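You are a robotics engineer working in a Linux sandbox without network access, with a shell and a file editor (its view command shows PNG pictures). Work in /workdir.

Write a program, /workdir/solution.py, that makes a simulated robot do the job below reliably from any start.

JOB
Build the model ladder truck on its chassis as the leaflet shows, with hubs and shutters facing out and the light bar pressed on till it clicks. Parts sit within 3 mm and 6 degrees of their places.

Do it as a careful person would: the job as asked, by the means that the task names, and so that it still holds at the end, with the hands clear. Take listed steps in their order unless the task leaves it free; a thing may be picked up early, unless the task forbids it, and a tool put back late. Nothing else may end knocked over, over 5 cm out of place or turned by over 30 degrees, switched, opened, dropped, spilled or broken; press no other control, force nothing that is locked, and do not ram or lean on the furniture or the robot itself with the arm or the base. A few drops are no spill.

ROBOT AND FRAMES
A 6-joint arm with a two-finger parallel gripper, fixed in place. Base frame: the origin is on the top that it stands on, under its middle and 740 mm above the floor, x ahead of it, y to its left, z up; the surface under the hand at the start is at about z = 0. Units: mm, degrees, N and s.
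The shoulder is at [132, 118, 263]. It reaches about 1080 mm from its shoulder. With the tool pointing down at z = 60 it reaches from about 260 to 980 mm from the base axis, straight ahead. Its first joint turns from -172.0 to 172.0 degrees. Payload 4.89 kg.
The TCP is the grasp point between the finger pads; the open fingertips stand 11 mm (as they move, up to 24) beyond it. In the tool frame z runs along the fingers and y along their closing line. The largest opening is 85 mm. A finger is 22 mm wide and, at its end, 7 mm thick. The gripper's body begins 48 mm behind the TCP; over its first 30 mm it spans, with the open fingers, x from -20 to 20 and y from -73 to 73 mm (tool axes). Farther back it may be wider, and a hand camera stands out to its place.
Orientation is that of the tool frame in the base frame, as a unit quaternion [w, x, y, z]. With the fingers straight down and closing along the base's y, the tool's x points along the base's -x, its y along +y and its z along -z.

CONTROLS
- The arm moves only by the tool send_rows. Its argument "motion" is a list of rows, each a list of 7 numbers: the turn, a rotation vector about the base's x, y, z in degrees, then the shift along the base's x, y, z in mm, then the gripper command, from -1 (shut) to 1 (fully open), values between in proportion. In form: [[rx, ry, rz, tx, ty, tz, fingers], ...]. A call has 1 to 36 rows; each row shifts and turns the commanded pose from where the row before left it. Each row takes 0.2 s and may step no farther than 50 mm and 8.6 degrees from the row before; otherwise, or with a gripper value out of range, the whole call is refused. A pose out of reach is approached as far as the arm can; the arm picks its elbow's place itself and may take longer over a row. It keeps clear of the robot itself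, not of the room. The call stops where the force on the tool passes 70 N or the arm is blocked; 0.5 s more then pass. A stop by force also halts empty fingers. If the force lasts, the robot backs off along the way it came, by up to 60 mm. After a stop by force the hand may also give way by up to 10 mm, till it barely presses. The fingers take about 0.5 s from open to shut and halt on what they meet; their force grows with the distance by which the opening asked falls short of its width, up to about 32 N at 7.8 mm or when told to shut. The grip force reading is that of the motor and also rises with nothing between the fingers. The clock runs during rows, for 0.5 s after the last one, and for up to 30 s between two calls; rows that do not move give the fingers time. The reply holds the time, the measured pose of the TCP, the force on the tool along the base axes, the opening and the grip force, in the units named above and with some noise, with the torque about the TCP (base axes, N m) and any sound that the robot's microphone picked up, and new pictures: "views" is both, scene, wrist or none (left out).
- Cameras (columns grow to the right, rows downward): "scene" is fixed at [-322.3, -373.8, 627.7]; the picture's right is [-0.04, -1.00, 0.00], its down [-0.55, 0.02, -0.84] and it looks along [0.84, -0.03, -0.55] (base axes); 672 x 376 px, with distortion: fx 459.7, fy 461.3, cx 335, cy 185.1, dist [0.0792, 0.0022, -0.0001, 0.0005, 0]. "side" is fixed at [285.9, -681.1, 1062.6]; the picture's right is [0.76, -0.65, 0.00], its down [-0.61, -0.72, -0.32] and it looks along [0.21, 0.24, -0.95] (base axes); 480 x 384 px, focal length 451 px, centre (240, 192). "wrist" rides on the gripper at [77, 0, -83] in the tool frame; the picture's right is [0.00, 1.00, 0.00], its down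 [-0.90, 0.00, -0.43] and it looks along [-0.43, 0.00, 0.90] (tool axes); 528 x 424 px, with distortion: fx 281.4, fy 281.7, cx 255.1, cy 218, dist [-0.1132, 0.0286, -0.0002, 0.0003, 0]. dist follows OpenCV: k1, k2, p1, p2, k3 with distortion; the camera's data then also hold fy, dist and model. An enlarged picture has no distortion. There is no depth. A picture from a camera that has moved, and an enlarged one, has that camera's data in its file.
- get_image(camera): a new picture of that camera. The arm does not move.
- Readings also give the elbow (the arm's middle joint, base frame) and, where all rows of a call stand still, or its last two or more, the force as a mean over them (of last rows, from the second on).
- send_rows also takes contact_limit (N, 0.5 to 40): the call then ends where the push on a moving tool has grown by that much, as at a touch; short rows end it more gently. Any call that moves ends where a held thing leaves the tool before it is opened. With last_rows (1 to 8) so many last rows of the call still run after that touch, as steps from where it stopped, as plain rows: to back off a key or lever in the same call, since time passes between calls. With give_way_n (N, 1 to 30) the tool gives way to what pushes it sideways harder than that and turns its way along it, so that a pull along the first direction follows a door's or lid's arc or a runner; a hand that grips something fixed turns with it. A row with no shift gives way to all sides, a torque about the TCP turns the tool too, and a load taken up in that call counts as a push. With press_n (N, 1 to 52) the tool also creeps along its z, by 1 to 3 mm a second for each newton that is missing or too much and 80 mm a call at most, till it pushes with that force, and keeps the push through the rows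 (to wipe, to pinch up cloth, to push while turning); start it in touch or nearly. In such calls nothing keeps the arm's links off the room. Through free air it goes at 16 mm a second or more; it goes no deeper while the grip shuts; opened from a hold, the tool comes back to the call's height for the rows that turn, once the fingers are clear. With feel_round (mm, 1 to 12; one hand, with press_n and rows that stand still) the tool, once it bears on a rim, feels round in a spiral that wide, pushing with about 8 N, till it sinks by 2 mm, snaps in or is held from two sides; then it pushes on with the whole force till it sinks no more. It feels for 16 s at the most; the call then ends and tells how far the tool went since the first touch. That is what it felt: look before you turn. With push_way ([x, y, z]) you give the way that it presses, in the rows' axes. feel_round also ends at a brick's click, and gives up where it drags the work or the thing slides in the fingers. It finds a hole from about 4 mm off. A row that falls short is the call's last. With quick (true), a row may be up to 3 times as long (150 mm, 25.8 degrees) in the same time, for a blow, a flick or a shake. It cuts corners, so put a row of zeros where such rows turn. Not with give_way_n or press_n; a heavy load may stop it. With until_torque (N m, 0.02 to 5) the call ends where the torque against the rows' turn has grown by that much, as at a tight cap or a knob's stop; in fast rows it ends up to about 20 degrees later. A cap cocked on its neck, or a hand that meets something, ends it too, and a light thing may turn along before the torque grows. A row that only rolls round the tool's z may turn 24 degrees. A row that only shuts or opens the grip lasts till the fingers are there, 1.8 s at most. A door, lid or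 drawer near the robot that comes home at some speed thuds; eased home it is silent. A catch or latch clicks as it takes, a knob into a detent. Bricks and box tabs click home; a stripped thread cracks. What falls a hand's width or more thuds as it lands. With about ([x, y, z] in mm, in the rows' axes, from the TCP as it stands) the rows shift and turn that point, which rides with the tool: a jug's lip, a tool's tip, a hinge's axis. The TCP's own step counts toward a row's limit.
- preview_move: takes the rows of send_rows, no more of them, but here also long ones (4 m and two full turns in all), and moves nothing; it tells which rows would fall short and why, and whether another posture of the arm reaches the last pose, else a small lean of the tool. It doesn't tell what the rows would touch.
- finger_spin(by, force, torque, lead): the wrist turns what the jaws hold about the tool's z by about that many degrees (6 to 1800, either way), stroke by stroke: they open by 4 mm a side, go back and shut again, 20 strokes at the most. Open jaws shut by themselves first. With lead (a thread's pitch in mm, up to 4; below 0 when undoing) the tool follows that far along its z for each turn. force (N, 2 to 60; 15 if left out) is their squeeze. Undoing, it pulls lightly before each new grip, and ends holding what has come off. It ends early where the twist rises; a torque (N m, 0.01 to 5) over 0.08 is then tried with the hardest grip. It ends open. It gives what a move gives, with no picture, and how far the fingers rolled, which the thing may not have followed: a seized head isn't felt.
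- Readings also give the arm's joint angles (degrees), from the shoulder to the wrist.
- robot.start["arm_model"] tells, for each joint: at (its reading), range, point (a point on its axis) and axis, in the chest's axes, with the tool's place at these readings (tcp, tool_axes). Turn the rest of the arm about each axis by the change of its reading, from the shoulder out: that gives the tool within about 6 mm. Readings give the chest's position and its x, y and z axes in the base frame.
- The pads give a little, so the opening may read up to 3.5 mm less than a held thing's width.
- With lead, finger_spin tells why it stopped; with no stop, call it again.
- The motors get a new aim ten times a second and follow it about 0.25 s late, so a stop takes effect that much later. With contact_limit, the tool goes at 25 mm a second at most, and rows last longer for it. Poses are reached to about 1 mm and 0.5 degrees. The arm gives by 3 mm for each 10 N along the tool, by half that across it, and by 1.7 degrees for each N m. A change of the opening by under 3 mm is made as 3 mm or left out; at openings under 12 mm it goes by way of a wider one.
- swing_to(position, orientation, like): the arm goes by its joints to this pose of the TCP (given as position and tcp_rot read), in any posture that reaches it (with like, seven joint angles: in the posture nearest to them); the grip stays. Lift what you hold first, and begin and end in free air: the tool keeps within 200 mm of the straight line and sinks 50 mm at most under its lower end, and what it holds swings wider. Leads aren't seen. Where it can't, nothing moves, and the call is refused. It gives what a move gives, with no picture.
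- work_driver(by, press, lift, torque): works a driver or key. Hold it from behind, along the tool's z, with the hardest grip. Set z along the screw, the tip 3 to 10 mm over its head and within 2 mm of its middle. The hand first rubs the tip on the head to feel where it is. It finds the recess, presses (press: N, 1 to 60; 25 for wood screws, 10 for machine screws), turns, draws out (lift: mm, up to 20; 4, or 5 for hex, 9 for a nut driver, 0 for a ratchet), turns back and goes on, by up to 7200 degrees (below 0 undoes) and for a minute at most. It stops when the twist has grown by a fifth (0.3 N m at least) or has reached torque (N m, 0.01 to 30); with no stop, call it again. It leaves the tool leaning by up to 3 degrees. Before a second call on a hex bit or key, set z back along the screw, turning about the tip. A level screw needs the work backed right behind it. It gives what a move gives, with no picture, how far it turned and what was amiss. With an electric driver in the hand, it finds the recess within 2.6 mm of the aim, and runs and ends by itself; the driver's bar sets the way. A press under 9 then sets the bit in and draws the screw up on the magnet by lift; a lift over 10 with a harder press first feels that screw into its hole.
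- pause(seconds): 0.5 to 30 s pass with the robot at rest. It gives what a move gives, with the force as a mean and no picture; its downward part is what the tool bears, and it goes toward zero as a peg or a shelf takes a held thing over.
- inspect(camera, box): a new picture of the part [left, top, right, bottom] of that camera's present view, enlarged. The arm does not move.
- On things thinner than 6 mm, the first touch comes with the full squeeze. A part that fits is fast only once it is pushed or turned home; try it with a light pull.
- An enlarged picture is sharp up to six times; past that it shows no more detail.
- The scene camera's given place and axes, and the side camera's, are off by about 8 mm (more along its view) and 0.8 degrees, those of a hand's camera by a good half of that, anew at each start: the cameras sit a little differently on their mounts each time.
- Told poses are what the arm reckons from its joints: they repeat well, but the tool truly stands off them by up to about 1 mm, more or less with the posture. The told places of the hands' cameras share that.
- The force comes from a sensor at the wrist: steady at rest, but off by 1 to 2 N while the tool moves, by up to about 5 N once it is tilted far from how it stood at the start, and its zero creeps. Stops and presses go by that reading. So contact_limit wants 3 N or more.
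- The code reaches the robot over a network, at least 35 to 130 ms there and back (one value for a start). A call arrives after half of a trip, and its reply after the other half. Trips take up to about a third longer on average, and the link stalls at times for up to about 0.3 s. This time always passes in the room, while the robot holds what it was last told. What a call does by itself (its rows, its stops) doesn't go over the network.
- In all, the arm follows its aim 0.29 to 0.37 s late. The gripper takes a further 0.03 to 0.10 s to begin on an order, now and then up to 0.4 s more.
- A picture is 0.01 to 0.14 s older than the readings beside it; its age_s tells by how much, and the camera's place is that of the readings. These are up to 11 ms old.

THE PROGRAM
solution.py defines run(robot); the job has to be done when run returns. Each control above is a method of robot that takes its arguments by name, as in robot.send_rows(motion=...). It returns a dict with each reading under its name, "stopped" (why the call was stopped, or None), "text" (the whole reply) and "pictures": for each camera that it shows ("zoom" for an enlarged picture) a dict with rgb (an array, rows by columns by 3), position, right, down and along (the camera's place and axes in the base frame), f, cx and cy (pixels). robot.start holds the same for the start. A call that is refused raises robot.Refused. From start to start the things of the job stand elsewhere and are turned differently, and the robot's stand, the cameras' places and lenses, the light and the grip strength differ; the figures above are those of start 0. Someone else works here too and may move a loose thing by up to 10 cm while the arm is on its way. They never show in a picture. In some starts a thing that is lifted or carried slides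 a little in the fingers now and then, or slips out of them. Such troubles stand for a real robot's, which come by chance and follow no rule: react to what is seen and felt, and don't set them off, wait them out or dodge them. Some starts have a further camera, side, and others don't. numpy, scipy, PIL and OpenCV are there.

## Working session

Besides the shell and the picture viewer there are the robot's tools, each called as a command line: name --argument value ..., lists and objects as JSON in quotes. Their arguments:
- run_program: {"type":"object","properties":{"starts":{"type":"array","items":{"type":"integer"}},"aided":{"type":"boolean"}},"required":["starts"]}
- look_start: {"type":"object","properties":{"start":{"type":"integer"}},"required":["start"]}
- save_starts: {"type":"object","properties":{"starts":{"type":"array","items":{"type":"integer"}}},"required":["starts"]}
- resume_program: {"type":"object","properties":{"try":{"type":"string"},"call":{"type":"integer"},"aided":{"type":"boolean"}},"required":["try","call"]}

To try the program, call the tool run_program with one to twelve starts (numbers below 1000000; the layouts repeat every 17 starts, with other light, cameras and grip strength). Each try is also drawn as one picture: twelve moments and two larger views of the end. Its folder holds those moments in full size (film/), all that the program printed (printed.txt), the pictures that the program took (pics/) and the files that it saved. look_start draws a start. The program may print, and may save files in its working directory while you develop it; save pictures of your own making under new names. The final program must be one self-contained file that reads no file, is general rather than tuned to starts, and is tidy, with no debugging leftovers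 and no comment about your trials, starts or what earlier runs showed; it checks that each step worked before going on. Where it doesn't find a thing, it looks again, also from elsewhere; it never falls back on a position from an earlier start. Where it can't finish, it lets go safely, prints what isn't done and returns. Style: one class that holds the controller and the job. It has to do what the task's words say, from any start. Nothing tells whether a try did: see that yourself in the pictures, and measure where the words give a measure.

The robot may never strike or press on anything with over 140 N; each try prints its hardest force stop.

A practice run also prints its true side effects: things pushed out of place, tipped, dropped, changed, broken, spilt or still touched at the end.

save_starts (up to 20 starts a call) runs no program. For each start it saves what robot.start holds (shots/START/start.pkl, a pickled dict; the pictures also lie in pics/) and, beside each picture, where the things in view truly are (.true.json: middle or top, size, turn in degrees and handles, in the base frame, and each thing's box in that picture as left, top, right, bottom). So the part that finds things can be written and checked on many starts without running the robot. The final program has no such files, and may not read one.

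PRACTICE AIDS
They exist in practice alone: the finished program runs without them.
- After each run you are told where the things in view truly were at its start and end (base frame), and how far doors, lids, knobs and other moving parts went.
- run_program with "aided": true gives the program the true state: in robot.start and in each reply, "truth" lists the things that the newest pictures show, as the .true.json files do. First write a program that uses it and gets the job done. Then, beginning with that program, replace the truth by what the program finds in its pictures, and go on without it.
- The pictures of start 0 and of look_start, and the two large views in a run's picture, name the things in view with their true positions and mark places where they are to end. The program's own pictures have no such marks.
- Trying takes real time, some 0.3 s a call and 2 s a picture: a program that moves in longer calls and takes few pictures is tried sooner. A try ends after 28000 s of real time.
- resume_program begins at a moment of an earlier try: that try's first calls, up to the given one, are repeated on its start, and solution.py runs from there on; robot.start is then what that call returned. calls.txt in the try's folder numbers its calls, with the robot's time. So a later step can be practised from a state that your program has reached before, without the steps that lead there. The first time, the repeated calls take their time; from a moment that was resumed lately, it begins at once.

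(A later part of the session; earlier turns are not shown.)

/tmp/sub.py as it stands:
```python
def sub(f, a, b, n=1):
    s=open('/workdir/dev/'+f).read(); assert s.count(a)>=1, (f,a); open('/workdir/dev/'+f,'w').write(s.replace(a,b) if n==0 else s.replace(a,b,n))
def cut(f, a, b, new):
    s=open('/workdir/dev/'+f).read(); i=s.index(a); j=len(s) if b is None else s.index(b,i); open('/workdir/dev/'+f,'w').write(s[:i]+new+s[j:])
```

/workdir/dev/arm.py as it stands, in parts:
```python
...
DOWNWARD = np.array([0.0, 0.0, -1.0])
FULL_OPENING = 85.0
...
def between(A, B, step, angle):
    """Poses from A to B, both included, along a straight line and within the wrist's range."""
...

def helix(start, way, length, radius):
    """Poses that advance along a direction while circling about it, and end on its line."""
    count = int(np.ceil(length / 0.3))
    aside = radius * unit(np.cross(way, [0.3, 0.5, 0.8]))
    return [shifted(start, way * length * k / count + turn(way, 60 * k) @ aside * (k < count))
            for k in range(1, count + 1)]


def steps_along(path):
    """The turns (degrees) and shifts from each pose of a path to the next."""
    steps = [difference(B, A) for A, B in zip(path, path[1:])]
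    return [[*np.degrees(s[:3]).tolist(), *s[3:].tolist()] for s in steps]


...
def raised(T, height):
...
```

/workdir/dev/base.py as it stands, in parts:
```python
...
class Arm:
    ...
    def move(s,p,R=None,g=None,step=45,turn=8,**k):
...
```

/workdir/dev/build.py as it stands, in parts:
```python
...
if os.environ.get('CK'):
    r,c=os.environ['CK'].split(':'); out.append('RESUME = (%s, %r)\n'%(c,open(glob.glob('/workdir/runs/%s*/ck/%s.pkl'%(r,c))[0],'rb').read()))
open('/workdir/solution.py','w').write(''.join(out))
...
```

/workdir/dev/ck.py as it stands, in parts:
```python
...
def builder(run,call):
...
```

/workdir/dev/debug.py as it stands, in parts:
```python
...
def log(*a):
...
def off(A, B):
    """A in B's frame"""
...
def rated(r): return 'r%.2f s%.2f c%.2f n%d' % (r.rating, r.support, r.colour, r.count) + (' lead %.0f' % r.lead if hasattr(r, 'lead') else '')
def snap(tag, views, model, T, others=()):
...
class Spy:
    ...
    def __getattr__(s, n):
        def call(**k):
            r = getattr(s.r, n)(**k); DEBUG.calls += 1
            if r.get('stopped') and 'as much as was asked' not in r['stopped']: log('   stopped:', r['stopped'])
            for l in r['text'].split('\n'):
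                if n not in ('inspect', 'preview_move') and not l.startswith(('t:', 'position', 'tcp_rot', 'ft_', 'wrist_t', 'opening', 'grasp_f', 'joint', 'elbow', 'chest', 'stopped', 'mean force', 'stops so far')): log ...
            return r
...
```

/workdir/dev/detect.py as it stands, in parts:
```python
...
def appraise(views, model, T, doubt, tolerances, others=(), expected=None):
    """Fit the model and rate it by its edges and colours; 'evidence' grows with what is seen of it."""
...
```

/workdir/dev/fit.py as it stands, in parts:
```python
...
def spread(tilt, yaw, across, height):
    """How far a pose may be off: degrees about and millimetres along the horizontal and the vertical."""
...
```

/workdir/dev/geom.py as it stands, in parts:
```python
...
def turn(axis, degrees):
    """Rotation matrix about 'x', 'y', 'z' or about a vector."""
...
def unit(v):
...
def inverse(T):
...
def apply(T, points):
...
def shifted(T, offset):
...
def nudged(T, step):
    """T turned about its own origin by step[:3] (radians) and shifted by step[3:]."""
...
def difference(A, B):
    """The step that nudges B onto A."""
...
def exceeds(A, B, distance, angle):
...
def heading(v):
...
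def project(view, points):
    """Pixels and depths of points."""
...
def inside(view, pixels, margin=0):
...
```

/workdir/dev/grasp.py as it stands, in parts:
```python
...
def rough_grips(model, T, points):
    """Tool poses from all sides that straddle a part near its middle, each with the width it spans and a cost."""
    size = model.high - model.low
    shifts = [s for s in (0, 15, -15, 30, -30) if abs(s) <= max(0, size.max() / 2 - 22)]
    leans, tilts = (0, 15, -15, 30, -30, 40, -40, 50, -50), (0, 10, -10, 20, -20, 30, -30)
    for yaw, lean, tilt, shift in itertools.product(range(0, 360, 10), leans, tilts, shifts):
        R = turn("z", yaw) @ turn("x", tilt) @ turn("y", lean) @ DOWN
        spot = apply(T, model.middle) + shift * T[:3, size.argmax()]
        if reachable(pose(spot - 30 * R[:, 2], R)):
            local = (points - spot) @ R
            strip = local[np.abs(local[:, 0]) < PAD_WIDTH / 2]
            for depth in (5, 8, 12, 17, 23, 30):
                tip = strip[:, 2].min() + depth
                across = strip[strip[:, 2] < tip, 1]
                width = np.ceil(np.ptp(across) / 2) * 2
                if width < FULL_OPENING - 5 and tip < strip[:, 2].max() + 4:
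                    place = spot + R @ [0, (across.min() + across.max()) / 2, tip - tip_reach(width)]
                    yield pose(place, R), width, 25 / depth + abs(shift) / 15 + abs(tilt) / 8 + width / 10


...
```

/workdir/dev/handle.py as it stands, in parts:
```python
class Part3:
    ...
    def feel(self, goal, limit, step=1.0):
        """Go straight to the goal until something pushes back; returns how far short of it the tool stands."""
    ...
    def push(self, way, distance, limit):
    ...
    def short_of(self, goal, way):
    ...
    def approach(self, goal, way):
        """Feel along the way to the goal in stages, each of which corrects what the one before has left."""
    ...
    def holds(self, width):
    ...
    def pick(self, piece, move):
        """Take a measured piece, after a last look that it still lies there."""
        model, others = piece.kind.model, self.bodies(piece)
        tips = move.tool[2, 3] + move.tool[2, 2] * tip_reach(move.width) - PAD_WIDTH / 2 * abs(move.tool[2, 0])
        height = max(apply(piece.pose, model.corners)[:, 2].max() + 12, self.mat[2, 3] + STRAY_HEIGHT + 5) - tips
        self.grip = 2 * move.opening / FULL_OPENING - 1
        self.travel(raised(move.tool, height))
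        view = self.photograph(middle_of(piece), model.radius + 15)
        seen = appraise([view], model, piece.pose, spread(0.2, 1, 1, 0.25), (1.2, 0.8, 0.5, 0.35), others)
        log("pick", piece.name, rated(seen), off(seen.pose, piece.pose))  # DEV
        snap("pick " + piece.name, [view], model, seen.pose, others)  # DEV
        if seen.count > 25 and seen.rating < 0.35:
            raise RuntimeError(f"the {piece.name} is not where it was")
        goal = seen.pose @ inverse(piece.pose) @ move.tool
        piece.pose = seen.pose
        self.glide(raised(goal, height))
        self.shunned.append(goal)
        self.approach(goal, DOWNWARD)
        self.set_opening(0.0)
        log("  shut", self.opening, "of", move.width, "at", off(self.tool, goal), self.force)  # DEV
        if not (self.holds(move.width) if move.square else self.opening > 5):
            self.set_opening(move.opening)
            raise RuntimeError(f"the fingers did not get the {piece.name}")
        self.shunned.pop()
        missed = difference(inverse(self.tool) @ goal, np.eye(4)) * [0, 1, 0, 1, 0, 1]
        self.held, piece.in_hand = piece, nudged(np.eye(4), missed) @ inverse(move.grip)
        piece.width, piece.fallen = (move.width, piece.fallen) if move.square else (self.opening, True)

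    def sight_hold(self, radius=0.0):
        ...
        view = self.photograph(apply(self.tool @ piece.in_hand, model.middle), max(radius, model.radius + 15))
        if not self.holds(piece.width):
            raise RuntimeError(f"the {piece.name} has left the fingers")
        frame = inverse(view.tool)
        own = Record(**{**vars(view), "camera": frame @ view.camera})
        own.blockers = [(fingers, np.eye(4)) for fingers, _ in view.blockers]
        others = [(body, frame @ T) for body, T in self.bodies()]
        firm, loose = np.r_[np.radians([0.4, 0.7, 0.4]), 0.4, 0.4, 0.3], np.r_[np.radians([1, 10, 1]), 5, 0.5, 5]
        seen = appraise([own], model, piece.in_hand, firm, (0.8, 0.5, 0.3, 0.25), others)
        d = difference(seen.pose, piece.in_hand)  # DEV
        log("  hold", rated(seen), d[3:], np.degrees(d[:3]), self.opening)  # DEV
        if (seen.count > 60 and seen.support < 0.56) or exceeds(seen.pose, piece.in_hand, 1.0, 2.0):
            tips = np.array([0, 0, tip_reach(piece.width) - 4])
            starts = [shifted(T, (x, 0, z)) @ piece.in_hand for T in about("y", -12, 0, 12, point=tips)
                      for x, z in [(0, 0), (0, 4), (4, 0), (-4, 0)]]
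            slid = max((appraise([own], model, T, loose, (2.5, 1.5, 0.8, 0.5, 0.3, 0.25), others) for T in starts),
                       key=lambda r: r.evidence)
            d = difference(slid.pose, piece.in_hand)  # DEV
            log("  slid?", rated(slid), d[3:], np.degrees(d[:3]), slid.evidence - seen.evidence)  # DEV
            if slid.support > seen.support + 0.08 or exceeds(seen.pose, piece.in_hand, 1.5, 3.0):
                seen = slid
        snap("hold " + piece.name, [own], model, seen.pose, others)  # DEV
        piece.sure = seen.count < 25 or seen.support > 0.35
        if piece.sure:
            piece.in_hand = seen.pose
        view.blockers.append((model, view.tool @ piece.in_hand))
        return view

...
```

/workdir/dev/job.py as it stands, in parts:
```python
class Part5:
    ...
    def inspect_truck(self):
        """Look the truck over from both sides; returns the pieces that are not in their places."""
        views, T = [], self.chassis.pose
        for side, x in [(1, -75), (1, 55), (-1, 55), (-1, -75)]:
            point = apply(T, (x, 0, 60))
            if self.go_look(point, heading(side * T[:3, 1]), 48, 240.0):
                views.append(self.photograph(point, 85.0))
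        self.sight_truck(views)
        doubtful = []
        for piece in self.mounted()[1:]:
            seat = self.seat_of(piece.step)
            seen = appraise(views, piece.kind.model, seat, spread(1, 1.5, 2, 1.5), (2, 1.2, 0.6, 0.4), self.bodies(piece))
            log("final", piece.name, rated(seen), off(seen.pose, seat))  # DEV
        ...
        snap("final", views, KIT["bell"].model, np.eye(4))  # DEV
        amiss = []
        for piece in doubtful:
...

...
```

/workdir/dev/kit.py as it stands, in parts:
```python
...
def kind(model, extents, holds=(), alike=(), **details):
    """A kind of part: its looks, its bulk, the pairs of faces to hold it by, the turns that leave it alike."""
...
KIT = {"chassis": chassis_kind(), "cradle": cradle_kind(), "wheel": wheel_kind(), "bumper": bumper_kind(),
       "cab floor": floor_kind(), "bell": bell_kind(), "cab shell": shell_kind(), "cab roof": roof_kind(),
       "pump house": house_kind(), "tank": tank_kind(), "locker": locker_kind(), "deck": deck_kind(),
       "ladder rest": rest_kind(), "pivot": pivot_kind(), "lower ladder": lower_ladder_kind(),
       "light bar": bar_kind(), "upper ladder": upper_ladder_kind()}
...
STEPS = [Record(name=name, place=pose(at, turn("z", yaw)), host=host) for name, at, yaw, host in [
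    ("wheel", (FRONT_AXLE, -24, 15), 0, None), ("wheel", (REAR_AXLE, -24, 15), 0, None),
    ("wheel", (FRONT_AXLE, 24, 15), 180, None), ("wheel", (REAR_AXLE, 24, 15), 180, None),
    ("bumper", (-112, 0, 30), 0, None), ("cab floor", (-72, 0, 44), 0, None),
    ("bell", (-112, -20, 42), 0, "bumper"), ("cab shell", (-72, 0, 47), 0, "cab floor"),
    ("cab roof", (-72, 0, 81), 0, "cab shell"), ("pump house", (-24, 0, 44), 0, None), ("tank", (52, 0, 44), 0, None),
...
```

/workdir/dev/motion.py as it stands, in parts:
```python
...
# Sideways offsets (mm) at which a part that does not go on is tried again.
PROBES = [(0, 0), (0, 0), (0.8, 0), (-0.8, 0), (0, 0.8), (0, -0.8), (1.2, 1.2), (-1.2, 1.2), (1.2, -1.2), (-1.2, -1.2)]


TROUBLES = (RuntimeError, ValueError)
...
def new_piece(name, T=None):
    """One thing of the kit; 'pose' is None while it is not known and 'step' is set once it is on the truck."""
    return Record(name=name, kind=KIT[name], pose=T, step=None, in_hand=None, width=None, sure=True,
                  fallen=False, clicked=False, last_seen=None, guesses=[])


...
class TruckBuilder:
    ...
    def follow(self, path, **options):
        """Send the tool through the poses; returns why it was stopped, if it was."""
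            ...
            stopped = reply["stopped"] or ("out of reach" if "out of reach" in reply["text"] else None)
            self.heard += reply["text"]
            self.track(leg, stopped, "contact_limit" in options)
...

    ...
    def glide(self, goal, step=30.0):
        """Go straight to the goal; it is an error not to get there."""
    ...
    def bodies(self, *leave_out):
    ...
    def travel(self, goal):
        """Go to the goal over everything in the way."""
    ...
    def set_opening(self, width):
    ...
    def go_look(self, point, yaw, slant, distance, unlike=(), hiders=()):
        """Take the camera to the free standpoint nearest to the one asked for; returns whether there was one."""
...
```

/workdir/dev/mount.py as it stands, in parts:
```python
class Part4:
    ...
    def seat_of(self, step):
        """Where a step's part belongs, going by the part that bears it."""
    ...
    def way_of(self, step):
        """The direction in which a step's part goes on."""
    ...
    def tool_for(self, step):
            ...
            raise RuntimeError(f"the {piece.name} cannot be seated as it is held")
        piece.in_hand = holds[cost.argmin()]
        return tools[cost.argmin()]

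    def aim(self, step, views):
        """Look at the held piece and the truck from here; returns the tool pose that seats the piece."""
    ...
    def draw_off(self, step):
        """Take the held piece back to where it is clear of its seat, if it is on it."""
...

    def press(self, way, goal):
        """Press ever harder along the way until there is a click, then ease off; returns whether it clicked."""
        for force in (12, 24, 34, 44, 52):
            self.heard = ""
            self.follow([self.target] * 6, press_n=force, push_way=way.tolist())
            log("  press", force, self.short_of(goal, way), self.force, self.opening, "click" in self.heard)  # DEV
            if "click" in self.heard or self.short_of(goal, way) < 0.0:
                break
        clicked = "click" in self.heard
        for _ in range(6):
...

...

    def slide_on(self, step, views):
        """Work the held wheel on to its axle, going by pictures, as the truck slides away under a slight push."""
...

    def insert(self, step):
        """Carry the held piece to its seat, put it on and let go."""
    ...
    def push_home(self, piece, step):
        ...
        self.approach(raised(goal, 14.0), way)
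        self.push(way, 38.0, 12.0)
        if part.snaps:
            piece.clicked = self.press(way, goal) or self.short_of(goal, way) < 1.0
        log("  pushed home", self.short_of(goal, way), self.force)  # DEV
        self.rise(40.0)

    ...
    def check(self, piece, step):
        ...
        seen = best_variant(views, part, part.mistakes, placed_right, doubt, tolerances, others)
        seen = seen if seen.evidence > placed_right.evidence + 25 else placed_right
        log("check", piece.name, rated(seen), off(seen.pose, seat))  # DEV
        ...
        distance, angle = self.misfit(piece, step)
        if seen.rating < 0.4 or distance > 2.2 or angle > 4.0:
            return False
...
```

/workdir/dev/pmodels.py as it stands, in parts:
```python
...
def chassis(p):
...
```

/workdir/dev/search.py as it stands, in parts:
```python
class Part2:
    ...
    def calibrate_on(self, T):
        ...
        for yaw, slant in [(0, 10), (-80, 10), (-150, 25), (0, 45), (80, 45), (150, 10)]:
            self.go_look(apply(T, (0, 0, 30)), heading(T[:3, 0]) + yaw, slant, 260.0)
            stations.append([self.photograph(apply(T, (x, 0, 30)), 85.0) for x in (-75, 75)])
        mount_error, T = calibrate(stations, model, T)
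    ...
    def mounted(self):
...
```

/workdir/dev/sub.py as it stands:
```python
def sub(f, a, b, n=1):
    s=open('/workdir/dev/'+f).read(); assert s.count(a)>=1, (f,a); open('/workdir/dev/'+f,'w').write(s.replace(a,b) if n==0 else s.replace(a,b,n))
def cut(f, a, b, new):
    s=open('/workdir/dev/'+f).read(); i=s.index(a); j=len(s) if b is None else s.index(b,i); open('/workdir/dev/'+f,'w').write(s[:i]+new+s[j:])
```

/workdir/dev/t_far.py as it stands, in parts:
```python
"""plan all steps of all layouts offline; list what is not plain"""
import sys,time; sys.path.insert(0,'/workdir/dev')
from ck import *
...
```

```bash
cd /workdir; cat > /tmp/e.py <<'E'
import sys; sys.path.insert(0,'/workdir/dev')
from sub import *
sub('grasp.py','''            for depth in (5, 8, 12, 17, 23, 30):
                tip = strip[:, 2].min() + depth
''','''            surface = strip[np.abs(strip[:, 0]) < 3.5, 2].min(initial=0.0)
            for depth in (2.5, 5, 8, 12, 17, 23) if len(strip) > 20 else ():
                tip = max(surface, strip[:, 2].min()) + depth
''')
sub('grasp.py','25 / depth + abs(shift)','18 / depth + abs(shift)')
# helix with twist
cut('arm.py','def helix(','def steps_along','''def helix(start, way, length, radius, pitch=1.8, twist=0.0):
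    """Poses that advance along a direction while circling and twisting about it, and end on its line."""
    count = int(np.ceil(6 * length / pitch))
    aside = radius * unit(np.cross(way, [0.3, 0.5, 0.8]))
    path = [nudged(start, np.r_[way * np.radians(twist) * np.sin(0.45 * k),
                                way * length * k / count + turn(way, 60 * k) @ aside]) for k in range(1, count)]
    return path + [shifted(start, way * length)]


''')
sub('motion.py','''PROBES = [(0, 0), (0, 0), (0.8, 0), (-0.8, 0), (0, 0.8), (0, -0.8), (1.2, 1.2), (-1.2, 1.2), (1.2, -1.2), (-1.2, -1.2)]

''','''PROBES = [(0, 0), (0, 0), (0.9, 0), (-0.9, 0), (0, 0.9), (0, -0.9), (1.8, 0), (-1.8, 0)]
''')
sub('motion.py','''self.heard += reply["text"]''','''self.heard += str(reply.get("heard") or "")''')
sub('motion.py','in_hand=None, width=None, sure=True,','in_hand=None, gripped=None, width=None,\n                  sure=True,')
sub('motion.py','''sure=True,
                  fallen''','sure=True, fallen')
sub('search.py','''            self.go_look(apply(T, (0, 0, 30)), heading(T[:3, 0]) + yaw, slant, 260.0)
            stations''','''            if self.go_look(apply(T, (0, 0, 30)), heading(T[:3, 0]) + yaw, slant, 260.0):
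                stations''')
# pick along the jaws
sub('handle.py','''        self.grip = 2 * move.opening / FULL_OPENING - 1
        self.travel(raised(move.tool, height))
''','''        way = unit(np.cross(np.cross(move.tool[:3, 1], DOWNWARD), move.tool[:3, 1]))
        back = way * (height + move.opening / 2 * abs(move.tool[2, 1])) / way[2]
        self.grip = 2 * move.opening / FULL_OPENING - 1
        self.travel(shifted(move.tool, back))
''')
sub('handle.py','''        self.glide(raised(goal, height))
        self.shunned.append(goal)
        self.approach(goal, DOWNWARD)
        self.set_opening(0.0)''','''        self.glide(shifted(goal, back))
        self.shunned.append(goal)
        self.approach(goal, way)
        self.set_opening(0.0)''')
sub('handle.py','''        self.held, piece.in_hand = piece, nudged(np.eye(4), missed) @ inverse(move.grip)
''','''        self.held = piece
        piece.gripped = piece.in_hand = nudged(np.eye(4), missed) @ inverse(move.grip)
''')
sub('handle.py','''(0.8, 0.5, 0.3, 0.25), others)
        d = difference(seen.pose, piece.in_hand)  # DEV''','''(0.8, 0.5, 0.3, 0.25), others, piece.gripped)
        d = difference(seen.pose, piece.in_hand)  # DEV''')
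sub('handle.py','''                seen = slid
''','''                seen, piece.gripped = slid, slid.pose
''')
sub('mount.py','''        piece.in_hand = holds[cost.argmin()]
''','''        piece.in_hand, piece.gripped = holds[cost.argmin()], piece.gripped @ piece.kind.alike[cost.argmin()]
''')
cut('mount.py','    def press(','    def slide_on','''    def clicked(self):
        return "snap" in self.heard or "click" in self.heard

    def press(self, way, goal):
        """Press ever harder along the way until there is a click, then ease off."""
        for force in (12, 20, 28, 36, 44, 52):
            if not self.clicked() and self.short_of(goal, way) > -2.5:
                self.follow([self.target] * 6, press_n=force, push_way=way.tolist())
                log("  press", force, self.short_of(goal, way), self.force, self.opening, self.heard)  # DEV
        for _ in range(6):
            if -self.force @ way > 3:
                self.follow(between(self.target, shifted(self.target, 0.27 * (self.force @ way) * way), 2.0, 1.0)[1:])

    def centre(self, step):
        """Shift the seated piece within its play towards its place on the chassis, so that offsets do not add up."""
        offset = (self.chassis.pose @ step.place @ inverse(self.held.in_hand) - self.tool)[:2, 3]
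        log("  centre", offset)  # DEV
        self.follow([shifted(self.target, [*np.clip(offset, -0.8, 0.8), 0])] * 2)

    def lower_on(self, step, views):
        """Lower the held piece on to its pegs, rubbing it in if it catches; returns whether it went on."""
        piece, way = self.held, self.way_of(step)
        part, seated = piece.kind, max(2.0, piece.kind.let_go + 0.6)
        for probe in PROBES:
            goal = shifted(self.aim(step, views), self.seat_of(step)[:3, :2] @ probe)
            gate = shifted(goal, -way * (part.entry + 1.5))
            self.approach(gate, way)
            self.heard = ""
            self.feel(shifted(goal, 3 * way), 4.0)
            log("  touch, short", self.short_of(goal, way), self.force, off(self.tool, goal))  # DEV
            if self.short_of(goal, way) > seated + 0.5:
                twist = min(2.0, np.degrees(1.3 / part.model.radius))
                self.follow(helix(self.target, way, 1.8, 1.3, 0.3, twist), contact_limit=7.0)
                log("  rubbed, short", self.short_of(goal, way), self.force, off(self.tool, goal))  # DEV
            self.push(way, max(self.short_of(goal, way), 0) + 6, 8.0)
            if part.snaps and self.short_of(goal, way) < 4:
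                self.press(way, goal)
                piece.clicked = self.clicked()
            log("  pushed, short", self.short_of(goal, way), self.force, off(self.tool, goal))  # DEV
            if piece.clicked or self.short_of(goal, way) < seated + part.snaps:
                self.centre(step)
                return True
            self.draw_off(step)
            views = []
        return False

''')
sub('mount.py','''        self.push(way, 38.0, 12.0)
        if part.snaps:
            piece.clicked = self.press(way, goal) or self.short_of(goal, way) < 1.0
''','''        self.heard = ""
        self.push(way, 38.0, 12.0)
        if part.snaps:
            self.press(way, goal)
            piece.clicked = piece.clicked or self.clicked() or self.short_of(goal, way) < 0.8
''')
cut('job.py','        doubtful = []','        amiss = []','''        doubtful, hosts = [], [step.host for step in STEPS]
        for piece in (p for p in self.mounted()[1:] if p.name not in hosts):
            seat = self.seat_of(piece.step)
            seen = appraise(views, piece.kind.model, seat, spread(1, 1, 1.5, 1), (2, 1.2, 0.6, 0.4), self.bodies(piece))
            log("final", piece.name, rated(seen), off(seen.pose, seat), off(seen.pose, self.chassis.pose @ piece.step.place)[:3])  # DEV
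            if seen.count > 60 and (seen.rating < 0.35 or exceeds(seen.pose, seat, 2.4, 4.5)):
                doubtful.append(piece)
        snap("final", views, KIT["bell"].model, np.eye(4))  # DEV
''')
sub('debug.py',"if r.get('stopped') and","if r.get('heard'): log('   heard key:', r['heard'])\n            if r.get('stopped') and")
E
python /tmp/e.py; python dev/build.py; time python dev/t_far.py tank locker deck | grep "SNATCH\|NONE"; cat > /tmp/t.py <<'E'
import sys; sys.path.insert(0,'/workdir/dev')
from ck import *
for run in ('022_start2','022_start3'):
    cks=sorted(int(f.split('/')[-1][:-4]) for f in glob.glob('/workdir/runs/%s/ck/*'%run)); b=builder(run,cks[0]); vs=views(run,range(cks[0]-16,cks[0]+1))
    for st in STEPS[:7]:
        seat=b.seat_of(st); p=apply(seat,KIT[st.name].model.middle)
        good=sorted(vs,key=lambda v:-(unit(v.camera[:3,3]-p)@seat[:3,1]*-1))
        good=[v for v in good if inside(v,project(v,p)[0],30)][:2]
        r=appraise(good,KIT[st.name].model,seat,spread(2,2,2,2),(2.5,1.5,0.8,0.5,0.3),b.bodies()); print(run,st.name,rated(r),off(r.pose,seat))
E
python /tmp/t.py; grep -h "check wheel" runs/022*/log.txt runs/019*/log.txt| cut -c1-60
```

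```text
2 tank r1064 a79 [w38+14 tip [-0.  0. 16.] lean 25 SNATCH 23 tilt -20 dir [-0. -1. -0.] 4s c8.9]
3 locker r1055 a88 [w22+14 tip [-0. -0. 13.] lean 25 SNATCH 22 tilt -20 dir [-0. -1. -0.] 3s c7.3]
6 tank r1097 a-71 [w42+14 tip [-0.  0. 18.] lean 36 SNATCH 28 tilt -20 dir [ 0. -1.  0.] 3s c10.6]
7 locker r1097 a90 [w28+14 tip [-3. -0. 20.] lean 41 SNATCH 40 tilt -30 dir [-0.  1.  0.] 2s c11.9]
7 deck r1000 a87 [w70+14 tip [-0. -0.  6.] lean 30 SNATCH 23 tilt 0 dir [-0.  1. -0.] 3s c12.7]
11 tank r1091 a68 [w40+14 tip [ 0.  0. 18.] lean 36 SNATCH 25 tilt 20 dir [-0.  1. -0.] 2s c10.4]
11 locker r989 a-84 [w24+14 tip [ 2. -0.  7.] lean 15 SNATCH 21 tilt 0 dir [-0. -1. -0.] 4s c3.9]
11 deck r1059 a-70 [w78+7 tip [31. -0.  8.] lean 30 SNATCH 37 tilt 0 dir [0. 1. 0.] 2s c14.1]
12 locker r1078 a87 [w18+14 tip [-0. -0. 19.] lean 30 SNATCH 30 tilt -30 dir [-0.  1. -0.] 2s c9.1]
022_start2 wheel r0.08 s0.13 c0.62 n122 [-0.34  1.56 -0.24 -0.76 -0.08  0.15]
022_start2 wheel r0.09 s0.17 c0.54 n126 [ 1.05  1.57 -0.45 -0.47  0.25  0.45]
022_start2 wheel r0.20 s0.22 c0.90 n113 [-0.22  2.46  0.04  1.18 -0.06 -0.52]
022_start2 wheel r0.22 s0.25 c0.88 n119 [ 0.17  2.39  0.   -0.43  0.07 -0.17]
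022_start2 bumper r0.14 s0.21 c0.67 n165 [-2.42 -0.36  1.54  0.06  0.18  0.04]
022_start2 cab floor r0.05 s0.10 c0.53 n881 [-0.47 -1.4  -0.21 -2.    0.53  0.11]
022_start2 bell r0.00 s0.14 c0.00 n132 [-2.51  0.02 -0.53 -0.02  0.07  0.01]
022_start3 wheel r0.06 s0.10 c0.62 n136 [ 0.87  0.8  -0.13 -0.19  0.27  0.08]
022_start3 wheel r0.09 s0.15 c0.56 n134 [ 0.83  1.55  0.05 -0.9   0.18 -0.01]
022_start3 wheel r0.17 s0.19 c0.89 n114 [-0.78  2.44 -0.27  0.57 -0.18  0.21]
022_start3 wheel r0.21 s0.23 c0.88 n122 [ 1.48  2.87 -0.14 -0.75  0.34  1.03]
022_start3 bumper r0.10 s0.17 c0.58 n143 [0.94 1.72 0.93 1.71 0.08 0.72]
022_start3 cab floor r0.06 s0.11 c0.53 n927 [-2.63 -1.88 -2.24  0.81  0.5  -2.04]
022_start3 bell r0.00 s0.16 c0.00 n139 [-2.51  0.14 -0.63  0.16  0.01  0.05]
126 check wheel r0.65 s0.67 c0.97 n276 lead 38 [-0.13  0.12 
165 check wheel r0.64 s0.67 c0.94 n276 lead 29 [-0.    0.26 
204 check wheel r0.63 s0.67 c0.94 n280 lead 33 [ 0.09  0.05 
243 check wheel r0.69 s0.71 c0.98 n182 lead 21 [ 0.03  0.48 
1342 check wheel r0.40 s0.51 c0.78 n222 lead 7 [-0.19  0.31 
221 check wheel r0.66 s0.69 c0.96 n278 lead 32 [ 0.03 -0.07 
263 check wheel r0.67 s0.69 c0.97 n275 lead 43 [ 0.05 -0.71 
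305 check wheel r0.70 s0.72 c0.98 n185 lead 16 [ 0.18  0.39 
344 check wheel r0.65 s0.69 c0.94 n282 lead 29 [ 0.11  0.08 
126 check wheel r0.68 s0.70 c0.97 n282 [ 0.04 -0.1  -0.54  0
191 check wheel r0.60 s0.71 c0.83 n189 [-0.03  0.54 -0.42  0
230 check wheel r0.67 s0.72 c0.93 n277 [ 0.17  0.16 -0.46  0
370 check wheel r0.67 s0.72 c0.94 n277 [ 0.05 -0.34 -0.57  0
real	0m42.416s
user	1m20.916s
sys	0m0.609s
```

```bash
cd /workdir; cat > /tmp/e.py <<'E'
import sys; sys.path.insert(0,'/workdir/dev')
from sub import *
sub('motion.py','''self.heard += str(reply.get("heard") or "")''','''self.heard += "".join(line for line in reply["text"].splitlines() if line.startswith("heard"))''')
sub('mount.py','placed_right.evidence + 25','placed_right.evidence + 12')
sub('mount.py','if seen.rating < 0.4 or distance','if seen.rating < 0.32 or distance')
sub('job.py','seen.rating < 0.35 or exceeds','seen.rating < 0.32 or exceeds')
sub('debug.py',"if r.get('heard'): log('   heard key:', r['heard'])\n            ","")
E
python /tmp/e.py; python dev/build.py; cat > dev/sum.py <<'E'
"""sum.py run... : the notable lines of the logs"""
import sys,glob,re
for d in sorted(sum((glob.glob('/workdir/runs/%s*'%r) for r in sys.argv[1:]),[])):
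    print('#',d.split('/')[-1]); step=''; fin=[]
    for l in open(d+'/log.txt'):
        l=l.rstrip()
        if '=====' in l: step=l.split('===== ')[1]
        elif ' final ' in l: fin.append(re.sub(r'^\d+ final (.*?) r(\S+) .*\] \[(.*)\]$',lambda m:'%s %s %.1f'%(m[1][:9],m[2][1:],sum(float(x)**2 for x in m[3].split())**.5),l))
        elif re.search('TROUBLE|trouble|SNATCH|rubbed|>>|stopped|FAILED|Error|CRASH|slid|gone|find truck|pushed home|END',l): print(' ',step[:8],re.sub(r'\s+',' ',l)[:135])
    print('  ',' | '.join(fin))
E
```

```text
(no output)
```

run_program --starts '[7,11,6,12]' --aided true

```text
start 7: the program ran to its end; ended at 1745 s after 1239 calls; force stops 0; side effects: none; picture: runs/023_start7/film.png
truly, at the start (base frame, mm): model truck chassis middle [661.0, -428.0, 34.0], turned -45.0 degrees; model wheel middle [521.0, -435.0, 23.0], turned -45.0 degrees; model wheel middle [565.0, -479.0, 23.0], turned -45.0 degrees; model wheel middle [609.0, -522.0, 23.0], turned -45.0 degrees; model wheel middle [653.0, -566.0, 23.0], turned -45.0 degrees; silver bumper middle [483.0, -346.0, 18.0], turned 98.0 degrees; cab floor middle [487.0, -232.0, 24.0], turned -45.0 degrees; red cab shell middle [420.0, -298.0, 28.0], turned -45.0 degrees; white cab roof middle [393.0, -467.0, 18.0], turned 88.0 degrees; silver pump house middle [353.0, -207.0, 30.0], turned 61.0 degrees; blue water tank middle [908.0, -611.0, 26.0], turned -41.0 degrees; red side locker middle [821.0, -614.0, 23.0], turned -45.0 degrees; red side locker middle [826.0, -723.0, 23.0], turned 48.0 degrees; silver top deck middle [718.0, -696.0, 17.0], turned -137.0 degrees; yellow ladder pivot middle [604.0, -663.0, 24.0], turned -71.0 degrees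; black ladder rest middle [284.0, -349.0, 22.0], turned -61.0 degrees
truly, at the end (base frame, mm): model truck chassis middle [661.0, -429.0, 34.0], turned -45.0 degrees; model wheel middle [593.0, -394.0, 37.0], turned -45.0 degrees; model wheel middle [626.0, -361.0, 37.0], turned 135.0 degrees; model wheel middle [681.0, -482.0, 37.0], turned 135.0 degrees; model wheel middle [714.0, -449.0, 37.0], turned -45.0 degrees; silver bumper middle [582.0, -349.0, 48.0], turned -47.0 degrees; cab floor middle [610.0, -378.0, 68.0], turned -46.0 degrees; red cab shell middle [610.0, -378.0, 75.0], turned -46.0 degrees; white cab roof middle [610.0, -377.0, 99.0], turned -46.0 degrees; silver pump house middle [643.0, -412.0, 74.0], turned 135.0 degrees; blue water tank middle [698.0, -465.0, 70.0], turned -45.0 degrees; red side locker middle [713.0, -449.0, 67.0], turned 135.0 degrees; red side locker middle [682.0, -481.0, 67.0], turned -45.0 degrees; silver top deck middle [698.0, -466.0, 89.0], turned -45.0 degrees; yellow ladder pivot middle [721.0, -489.0, 105.0], turned 135.0 degrees; black ladder rest middle [643.0, -412.0, 102.0], turned 135.0 degrees
At the cab floor: the cab floor is not where it was.
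At the locker: the arm stopped 4 mm short: stopped in row 6: the held thing left the tool; the commanded pose is now the measured one.
At the deck: the arm stopped 81 mm short: stopped in row 19: the held thing left the tool; the commanded pose is now the measured one.
The truck is built.

start 11: the program ran to its end; ended at 1407 s after 1069 calls; force stops 0; side effects: none; picture: runs/023_start11/film.png
truly, at the start (base frame, mm): model truck chassis middle [661.0, -428.0, 34.0], turned -45.0 degrees; model wheel middle [521.0, -435.0, 23.0], turned -45.0 degrees; model wheel middle [565.0, -479.0, 23.0], turned -45.0 degrees; model wheel middle [609.0, -522.0, 23.0], turned -45.0 degrees; model wheel middle [653.0, -566.0, 23.0], turned -45.0 degrees; silver bumper middle [331.0, -338.0, 18.0], turned 151.0 degrees; cab floor middle [543.0, -177.0, 22.0], turned 118.0 degrees; red cab shell middle [427.0, -161.0, 28.0], turned 8.0 degrees; white cab roof middle [426.0, -410.0, 18.0], turned 144.0 degrees; silver pump house middle [260.0, -301.0, 30.0], turned 79.0 degrees; blue water tank middle [918.0, -588.0, 26.0], turned -145.0 degrees; red side locker middle [821.0, -614.0, 23.0], turned -45.0 degrees; red side locker middle [673.0, -723.0, 23.0], turned -132.0 degrees; silver top deck middle [727.0, -769.0, 17.0], turned 63.0 degrees; yellow ladder pivot middle [700.0, -614.0, 24.0], turned 137.0 degrees; black ladder rest middle [436.0, -312.0, 22.0], turned -143.0 degrees
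truly, at the end (base frame, mm): model truck chassis middle [660.0, -429.0, 34.0], turned -45.0 degrees; model wheel middle [592.0, -395.0, 37.0], turned -45.0 degrees; model wheel middle [626.0, -361.0, 37.0], turned 135.0 degrees; model wheel middle [681.0, -482.0, 37.0], turned 135.0 degrees; model wheel middle [714.0, -449.0, 37.0], turned -45.0 degrees; silver bumper middle [581.0, -349.0, 48.0], turned -45.0 degrees; cab floor middle [609.0, -378.0, 68.0], turned -45.0 degrees; red cab shell middle [608.0, -378.0, 75.0], turned -45.0 degrees; white cab roof middle [608.0, -378.0, 99.0], turned -45.0 degrees; silver pump house middle [643.0, -411.0, 74.0], turned -45.0 degrees; blue water tank middle [698.0, -465.0, 70.0], turned 135.0 degrees; red side locker middle [681.0, -481.0, 67.0], turned -45.0 degrees; red side locker middle [713.0, -449.0, 67.0], turned 135.0 degrees; silver top deck middle [698.0, -466.0, 89.0], turned -45.0 degrees; yellow ladder pivot middle [720.0, -489.0, 105.0], turned 135.0 degrees; black ladder rest middle [643.0, -411.0, 102.0], turned -45.0 degrees
At the deck: the fingers did not get the deck.
At the deck: the deck has left the fingers.
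The truck is built.

start 6: the program ran to its end; ended at 1745 s after 1174 calls; force stops 0; side effects: none; picture: runs/023_start6/film.png
truly, at the start (base frame, mm): model truck chassis middle [770.0, 114.0, 34.0], turned 0.0 degrees; model wheel middle [676.0, 11.0, 23.0], turned 0.0 degrees; model wheel middle [738.0, 11.0, 23.0], turned 0.0 degrees; model wheel middle [800.0, 11.0, 23.0], turned 0.0 degrees; model wheel middle [862.0, 11.0, 23.0], turned 0.0 degrees; silver bumper middle [502.0, 207.0, 16.0], turned 34.0 degrees; cab floor middle [420.0, -54.0, 24.0], turned -180.0 degrees; red cab shell middle [526.0, 28.0, 28.0], turned -64.0 degrees; white cab roof middle [379.0, 112.0, 16.0], turned 75.0 degrees; silver pump house middle [463.0, 122.0, 30.0], turned 118.0 degrees; blue water tank middle [1080.0, 196.0, 26.0], turned 119.0 degrees; red side locker middle [944.0, 114.0, 23.0], turned -89.0 degrees; red side locker middle [1101.0, 42.0, 23.0], turned -3.0 degrees; silver top deck middle [1015.0, -22.0, 17.0], turned 0.0 degrees; yellow ladder pivot middle [993.0, -118.0, 24.0], turned -135.0 degrees; black ladder rest middle [564.0, -129.0, 22.0], turned -126.0 degrees
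truly, at the end (base frame, mm): model truck chassis middle [770.0, 114.0, 34.0], turned 0.0 degrees; model wheel middle [698.0, 90.0, 37.0], turned 0.0 degrees; model wheel middle [698.0, 137.0, 37.0], turned -180.0 degrees; model wheel middle [822.0, 90.0, 37.0], turned -180.0 degrees; model wheel middle [822.0, 137.0, 37.0], turned 0.0 degrees; silver bumper middle [658.0, 114.0, 48.0], turned -2.0 degrees; cab floor middle [698.0, 113.0, 68.0], turned 0.0 degrees; red cab shell middle [698.0, 113.0, 75.0], turned 0.0 degrees; white cab roof middle [698.0, 113.0, 99.0], turned 0.0 degrees; silver pump house middle [746.0, 113.0, 74.0], turned 0.0 degrees; blue water tank middle [533.0, 108.0, 67.0], turned -101.0 degrees; red side locker middle [944.0, 114.0, 23.0], turned -89.0 degrees; red side locker middle [1101.0, 42.0, 23.0], turned -3.0 degrees; silver top deck middle [1015.0, -22.0, 17.0], turned 0.0 degrees; yellow ladder pivot middle [993.0, -118.0, 24.0], turned -135.0 degrees; black ladder rest middle [564.0, -129.0, 22.0], turned -126.0 degrees
At the cab roof: the cab roof does not go on.
Stopped: the tank could not be mounted.
Not mounted: tank, locker, locker, deck, ladder rest, pivot, lower ladder, light bar, upper ladder.

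start 12: the program ran to its end; ended at 4475 s after 3576 calls; force stops 0; side effects: truck tank broken; picture: runs/023_start12/film.png
truly, at the start (base frame, mm): model truck chassis middle [625.0, -393.0, 34.0], turned -45.0 degrees; model wheel middle [486.0, -399.0, 23.0], turned -45.0 degrees; model wheel middle [530.0, -443.0, 23.0], turned -45.0 degrees; model wheel middle [573.0, -487.0, 23.0], turned -45.0 degrees; model wheel middle [617.0, -531.0, 23.0], turned -45.0 degrees; silver bumper middle [462.0, -191.0, 18.0], turned 18.0 degrees; cab floor middle [344.0, -247.0, 24.0], turned -87.0 degrees; red cab shell middle [216.0, -305.0, 28.0], turned 25.0 degrees; white cab roof middle [383.0, -123.0, 18.0], turned -29.0 degrees; silver pump house middle [415.0, -323.0, 30.0], turned -105.0 degrees; blue water tank middle [818.0, -532.0, 26.0], turned -54.0 degrees; red side locker middle [786.0, -579.0, 23.0], turned -45.0 degrees; red side locker middle [877.0, -626.0, 23.0], turned 51.0 degrees; silver top deck middle [697.0, -693.0, 17.0], turned -87.0 degrees; yellow ladder pivot middle [561.0, -658.0, 24.0], turned 109.0 degrees; black ladder rest middle [523.0, -139.0, 7.0], turned 167.0 degrees
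truly, at the end (base frame, mm): model truck chassis middle [625.0, -393.0, 34.0], turned -45.0 degrees; model wheel middle [558.0, -359.0, 37.0], turned -45.0 degrees; model wheel middle [591.0, -326.0, 37.0], turned 135.0 degrees; model wheel middle [645.0, -446.0, 37.0], turned 135.0 degrees; model wheel middle [679.0, -413.0, 37.0], turned -45.0 degrees; silver bumper middle [546.0, -314.0, 48.0], turned -47.0 degrees; cab floor middle [575.0, -342.0, 68.0], turned -45.0 degrees; red cab shell middle [574.0, -343.0, 75.0], turned -45.0 degrees; white cab roof middle [575.0, -343.0, 99.0], turned -45.0 degrees; silver pump house middle [608.0, -377.0, 74.0], turned -45.0 degrees; blue water tank middle [3466.0, -5798.0, -60723.0], turned -54.0 degrees; red side locker middle [786.0, -579.0, 23.0], turned -45.0 degrees; red side locker middle [877.0, -626.0, 23.0], turned 51.0 degrees; silver top deck middle [697.0, -693.0, 17.0], turned -87.0 degrees; yellow ladder pivot middle [561.0, -658.0, 24.0], turned 109.0 degrees; black ladder rest middle [523.0, -139.0, 7.0], turned 167.0 degrees
At the wheel: the hand met something 12 mm before its goal.
At the cab roof: the arm stopped 148 mm short: stopped in row 8: the held thing left the tool; the commanded pose is now the measured one.
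At the tank: the fingers did not get the tank.
At the tank: the fingers did not get the tank.
At the tank: the fingers did not get the tank.
At the tank: the fingers did not get the tank.
At the tank: the fingers did not get the tank.
At the tank: the tank is not to be found.
At the tank: the tank is not to be found.
At the tank: the tank is not to be found.
At the tank: the tank is not to be found.
At the tank: the tank is not to be found.
At the tank: the tank is not to be found.
At the tank: the tank is not to be found.
At the tank: the tank is not to be found.
At the tank: the tank is not to be found.
Stopped: the tank could not be mounted.
Not mounted: tank, locker, locker, deck, ladder rest, pivot, lower ladder, light bar, upper ladder.
```

```bash
cd /workdir
python dev/sum.py 023_start7 023_start11
```

```text
# 023_start11
  bumper 276 rubbed, short 2.76 [-0.4 0. -0.2] [-0.44 -0.15 -2.76 -0.24 0.13 -0.15]
  tank 477 plan w40+14 tip [ 0.23 -0. 17.7 ] dir [-0.46 -0. -0.89] lean 36 cost 10.4 SNATCH
  tank 488 slid? r0.31 s0.33 c0.94 n131 [ 1.78 -0.46 2.66] [ 0.9 -4.08 -3.55] 61.07
  tank 492 slid? r0.25 s0.26 c0.93 n144 [ 2.18 -0.18 1.17] [ 0.84 -2.5 -2.31] -14.72
  locker 572 plan w24+14 tip [ 1.93 -0.12 6.65] dir [ 0.26 0. -0.97] lean 15 cost 3.88 SNATCH
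  deck 686 plan w78+7 tip [31.05 -0. 8.15] dir [-0.5 -0. -0.87] lean 30 cost 14.14 SNATCH
  deck 695 stopped: stopped in row 1: the held thing left the tool; the commanded pose is now the measured one
  deck 696 TROUBLE the fingers did not get the deck
  deck 745 plan w76+9 tip [30.94 -0. 8.15] dir [-0.5 0. -0.87] lean 30 cost 13.94 SNATCH
  deck 754 stopped: stopped in row 2: the held thing left the tool; the commanded pose is now the measured one
  deck 756 TROUBLE the deck has left the fingers
  deck 796 plan w62+14 tip [-3.17 -0. 4.15] dir [-0.63 0. -0.78] lean 41 cost 12.66 SNATCH
  deck 807 slid? r0.36 s0.40 c0.90 n150 [-0.09 -1.25 -3.43] [-1.5 20.96 3.26] 27.53
  deck 811 slid? r0.44 s0.48 c0.91 n136 [ 0.17 -0.24 -1. ] [-0.27 -3.48 0.89] 12.93
  light ba 1007 >> heard: snap
  upper la 1047 rubbed, short 4.71 [-0.6 0.3 0.4] [-1.16 -0.09 -4.71 0.05 0.06 -0.14]
  end 1069 END real 1905 s
   wheel .49 0.6 | wheel .58 0.3 | wheel .43 0.2 | wheel .55 1.3 | bell .65 0.6 | locker .60 1.6 | locker .58 1.7 | ladder st 0.7 | pivot .72 1.2 | light bar .73 1.0 | upper lad .70 1.0
# 023_start7
  cab floo 293 TROUBLE the cab floor is not where it was
  locker 613 plan w28+14 tip [-3.21 -0.13 20. ] dir [ 0.38 0. -0.93] lean 41 cost 11.9 SNATCH
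  locker 628 slid? r0.51 s0.76 c0.67 n68 [-0.63 -0. 0.45] [ 0.12 -11.78 -0.18] 19.57
  locker 655 stopped: stopped in row 6: the held thing left the tool; the commanded pose is now the measured one
  locker 655 TROUBLE the arm stopped 4 mm short: stopped in row 6: the held thing left the tool; the commanded pose is now the measured one
  deck 796 plan w70+14 tip [ 0.12 -0. 6.27] dir [-0.5 0. -0.87] lean 30 cost 12.69 SNATCH
  deck 807 slid? r0.19 s0.22 c0.84 n168 [ 3.76 0.06 -0.54] [ -0.14 -11.6 0.1 ] 23.05
  deck 810 stopped: stopped in row 19: the held thing left the tool; the commanded pose is now the measured one
  deck 810 TROUBLE the arm stopped 81 mm short: stopped in row 19: the held thing left the tool; the commanded pose is now the measured one
  lower la 1126 rubbed, short 3.07 [ 1.8 -0.6 4.5] [-0.55 -0.02 -3.06 -0.09 0.04 -0.42]
  lower la 1134 rubbed, short 2.49 [ 1.4 -0.1 4.9] [-0.41 0.28 -2.48 -0.12 -0. -0.44]
  lower la 1141 rubbed, short 11.08 [-0.1 -0.8 -0.7] [ -1.25 0.14 -11.04 0.08 -0.23 -0.15]
  light ba 1180 >> heard: snap
  end 1239 END real 2426 s
   wheel .43 0.1 | wheel .45 0.2 | wheel .57 0.5 | wheel .45 1.3 | bell .65 1.2 | locker .55 1.5 | locker .54 1.9 | ladder st 0.8 | pivot .73 1.1 | light bar .71 1.2 | upper lad .70 0.3
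```

```bash
cd /workdir; awk '/===== tank/{p=1} p' runs/023_start12/log.txt | sed 's/  */ /g' | cut -c1-150 | head -42
```

```text
570 ===== tank
576 examine tank r0.78 s0.79 c0.99 n421 lead inf [ 0.03 -0.01 0.15 0.1 -0.08 -0.1 ]
576 plan w30+14 tip [ 0.67 0. 10.2 ] dir [ 0.17 0. -0.98] lean 10 cost 1.36 
580 pick tank r0.81 s0.82 c1.00 n171 [-0.05 0.06 0. -0. -0.04 0.07]
585 >> heard: crash
585 shut 0.0 of 30.0 at [ 0.42 0.11 -0.15 -0.02 -0.35 0.08] [ 0.4 0.2 -0.2]
586 TROUBLE the fingers did not get the tank
593 examine tank r0.24 s0.27 c0.87 n398 lead inf [ 2.34 2.15 -6.96 -1.48 2.57 2.59]
620 search tank False [0.52 0.43 0.39 0.38] [246.22 119.74 0.57 -0.1 -0.17 0.98]
620 search tank True [0.59 0.58 0.58 0.58] [249.45 123.71 30.17 0.12 -0.18 -0.98]
629 examine tank r0.31 s0.34 c0.91 n572 lead 22 [ 3.1 -16.81 11.32 -2.09 -126.96 -126.08]
632 examine tank r0.30 s0.33 c0.91 n749 lead 26 [ 3.42 -16.91 11.39 -3.01 -126.89 -125.51]
641 examine tank r0.42 s0.48 c0.87 n490 lead 37 [ 0.69 -0.06 0.96 -1.47 -5.24 -1.41]
644 examine tank r0.42 s0.49 c0.88 n660 lead 33 [ 1.72 -0.09 1.01 -1.75 -5.42 -1.47]
653 examine tank r0.49 s0.54 c0.92 n544 lead 19 [ 3.93 11. 14.94 -14.05 129.52 -116.76]
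656 examine tank r0.52 s0.56 c0.92 n717 lead 23 [ 3.96 10.91 14.98 -14.13 129.18 -117.02]
656 plan w30+14 tip [7.05 0. 8.17] dir [0.77 0. 0.64] lean 34 cost 21.62 [-1. 0. 0. 66.85] 
660 pick tank r0.80 s0.80 c1.00 n135 [ 0.03 0.25 0.17 -0.01 -0.01 -0.02]
665 shut 0.0 of 30.0 at [ 0.09 -0.26 -0.85 0.14 0.05 0.14] [-0.1 0.6 -0.1]
666 TROUBLE the fingers did not get the tank
703 examine tank r0.54 s0.59 c0.92 n488 lead 21 [ 0.2 -0.13 -0.16 -0.28 -0.02 0.04]
706 examine tank r0.54 s0.59 c0.92 n653 lead 22 [ 0.11 -0.13 -0.19 -0.34 -0.08 0.02]
706 plan w30+14 tip [-2.68 0. 7.84] dir [0.77 0. 0.64] lean 34 cost 21.95 [-1. 0. 0. 66.85] 
710 pick tank r0.80 s0.80 c1.00 n134 [ 0.02 -0.15 0.08 -0. -0.01 -0.01]
715 shut 0.0 of 30.0 at [ 0.41 0.35 0.41 -0.14 -0.04 -0.04] [ 0. 1.2 -0.3]
716 TROUBLE the fingers did not get the tank
753 examine tank r0.54 s0.59 c0.92 n489 lead 19 [-0.08 0.06 -0.12 0.14 0.05 -0.03]
756 examine tank r0.55 s0.60 c0.92 n653 lead 23 [-0.11 0.05 -0.13 0.08 0.01 -0.04]
756 plan w30+14 tip [8. 0. 3.61] dir [0.87 0. 0.5 ] lean 44 cost 22.0 [-1. 0. 0. 66.85] 
760 pick tank r0.37 s0.49 c0.75 n119 [-0.33 -0.37 -0.02 0.3 -0.13 1.03]
765 shut 0.0 of 30.0 at [ 0.06 0.04 0.39 -0.2 0.21 0.02] [-0.9 0.6 -0.9]
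766 TROUBLE the fingers did not get the tank
803 examine tank r0.54 s0.58 c0.92 n488 lead 20 [ 0.34 0.53 0.2 -0.31 0.18 -1.01]
806 examine tank r0.55 s0.59 c0.92 n656 lead 27 [ 0.29 0.52 0.18 -0.39 0.14 -1. ]
806 plan w30+14 tip [20.27 0. 4.9 ] dir [0.77 0. 0.64] lean 34 cost 22.04 [-1. 0. 0. 66.85] 
810 pick tank r0.78 s0.78 c0.99 n138 [-0.04 -0.24 0.09 -0.01 0.01 -0.03]
815 shut 0.0 of 30.0 at [-0.01 -0.15 -0.05 -0.17 -0.07 0. ] [-1.1 1.2 -0.8]
816 TROUBLE the fingers did not get the tank
844 gone: tank r0.32 s0.39 c0.83 n432
844 search tank True [0.62 0.59 0.58 0.57] [247.27 132.12 25.17 -0.19 0.95 -0.25]
853 examine tank r0.37 s0.41 c0.90 n575 lead 8 [ 0.52 -2.58 1.85 1.85 13.97 178.89]
856 examine tank r0.35 s0.39 c0.90 n663 lead 0 [ 1.04 1.34 29.37 172.27 -0.43 -1.53]
```

```bash
cd /workdir; ls runs/023_start12/fits | sed -n '/0576/,/0660/p' | tr '\n' ' '; sed -n 578,587p runs/023_start12/calls.txt; python - <<'E'
import cv2,numpy as np
a=cv2.imread('/workdir/runs/023_start12/fits/0580_pick_tank.jpg'); b=cv2.imread('/workdir/runs/023_start12/fits/0593_examine_tank.jpg')
cv2.imwrite('/tmp/m.png',cv2.resize(np.hstack([a,b]),None,fx=0.8,fy=0.8,interpolation=cv2.INTER_AREA))
E
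```

```text
0576_examine_tank.jpg 0580_pick_tank.jpg 0593_examine_tank.jpg 0632_examine_tank.jpg 0644_examine_tank.jpg 0656_examine_tank.jpg 0660_pick_tank.jpg 578 771.9 s preview_move
579 775.0 s send_rows
580 775.2 s inspect
581 776.1 s send_rows
582 778.6 s send_rows
583 780.0 s send_rows
584 781.3 s send_rows
585 782.6 s send_rows
586 784.4 s send_rows
587 786.5 s send_rows
```

View /tmp/m.png

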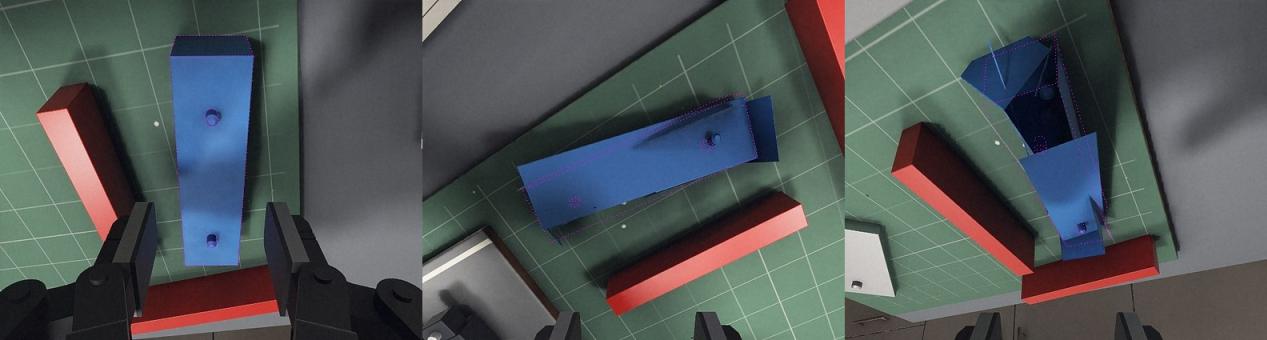

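```bash
cd /workdir; cp solution.py /tmp/sol_023.py; cat > solution.py <<'E'
def run(robot):
    print(robot.start['opening'], robot.start.get('grasp_force'))
    for w in (36, 33, 29, 26, 23, 20, 10, 0):
        r = robot.send_rows(motion=[[0, 0, 0, 0, 0, 0, 2 * w / 85 - 1]] * 4)
        print(w, r['opening'], r['grasp_force'], r['ft_force'], [l for l in r['text'].splitlines() if l.startswith('heard')])
E
```

```text
(no output)
```

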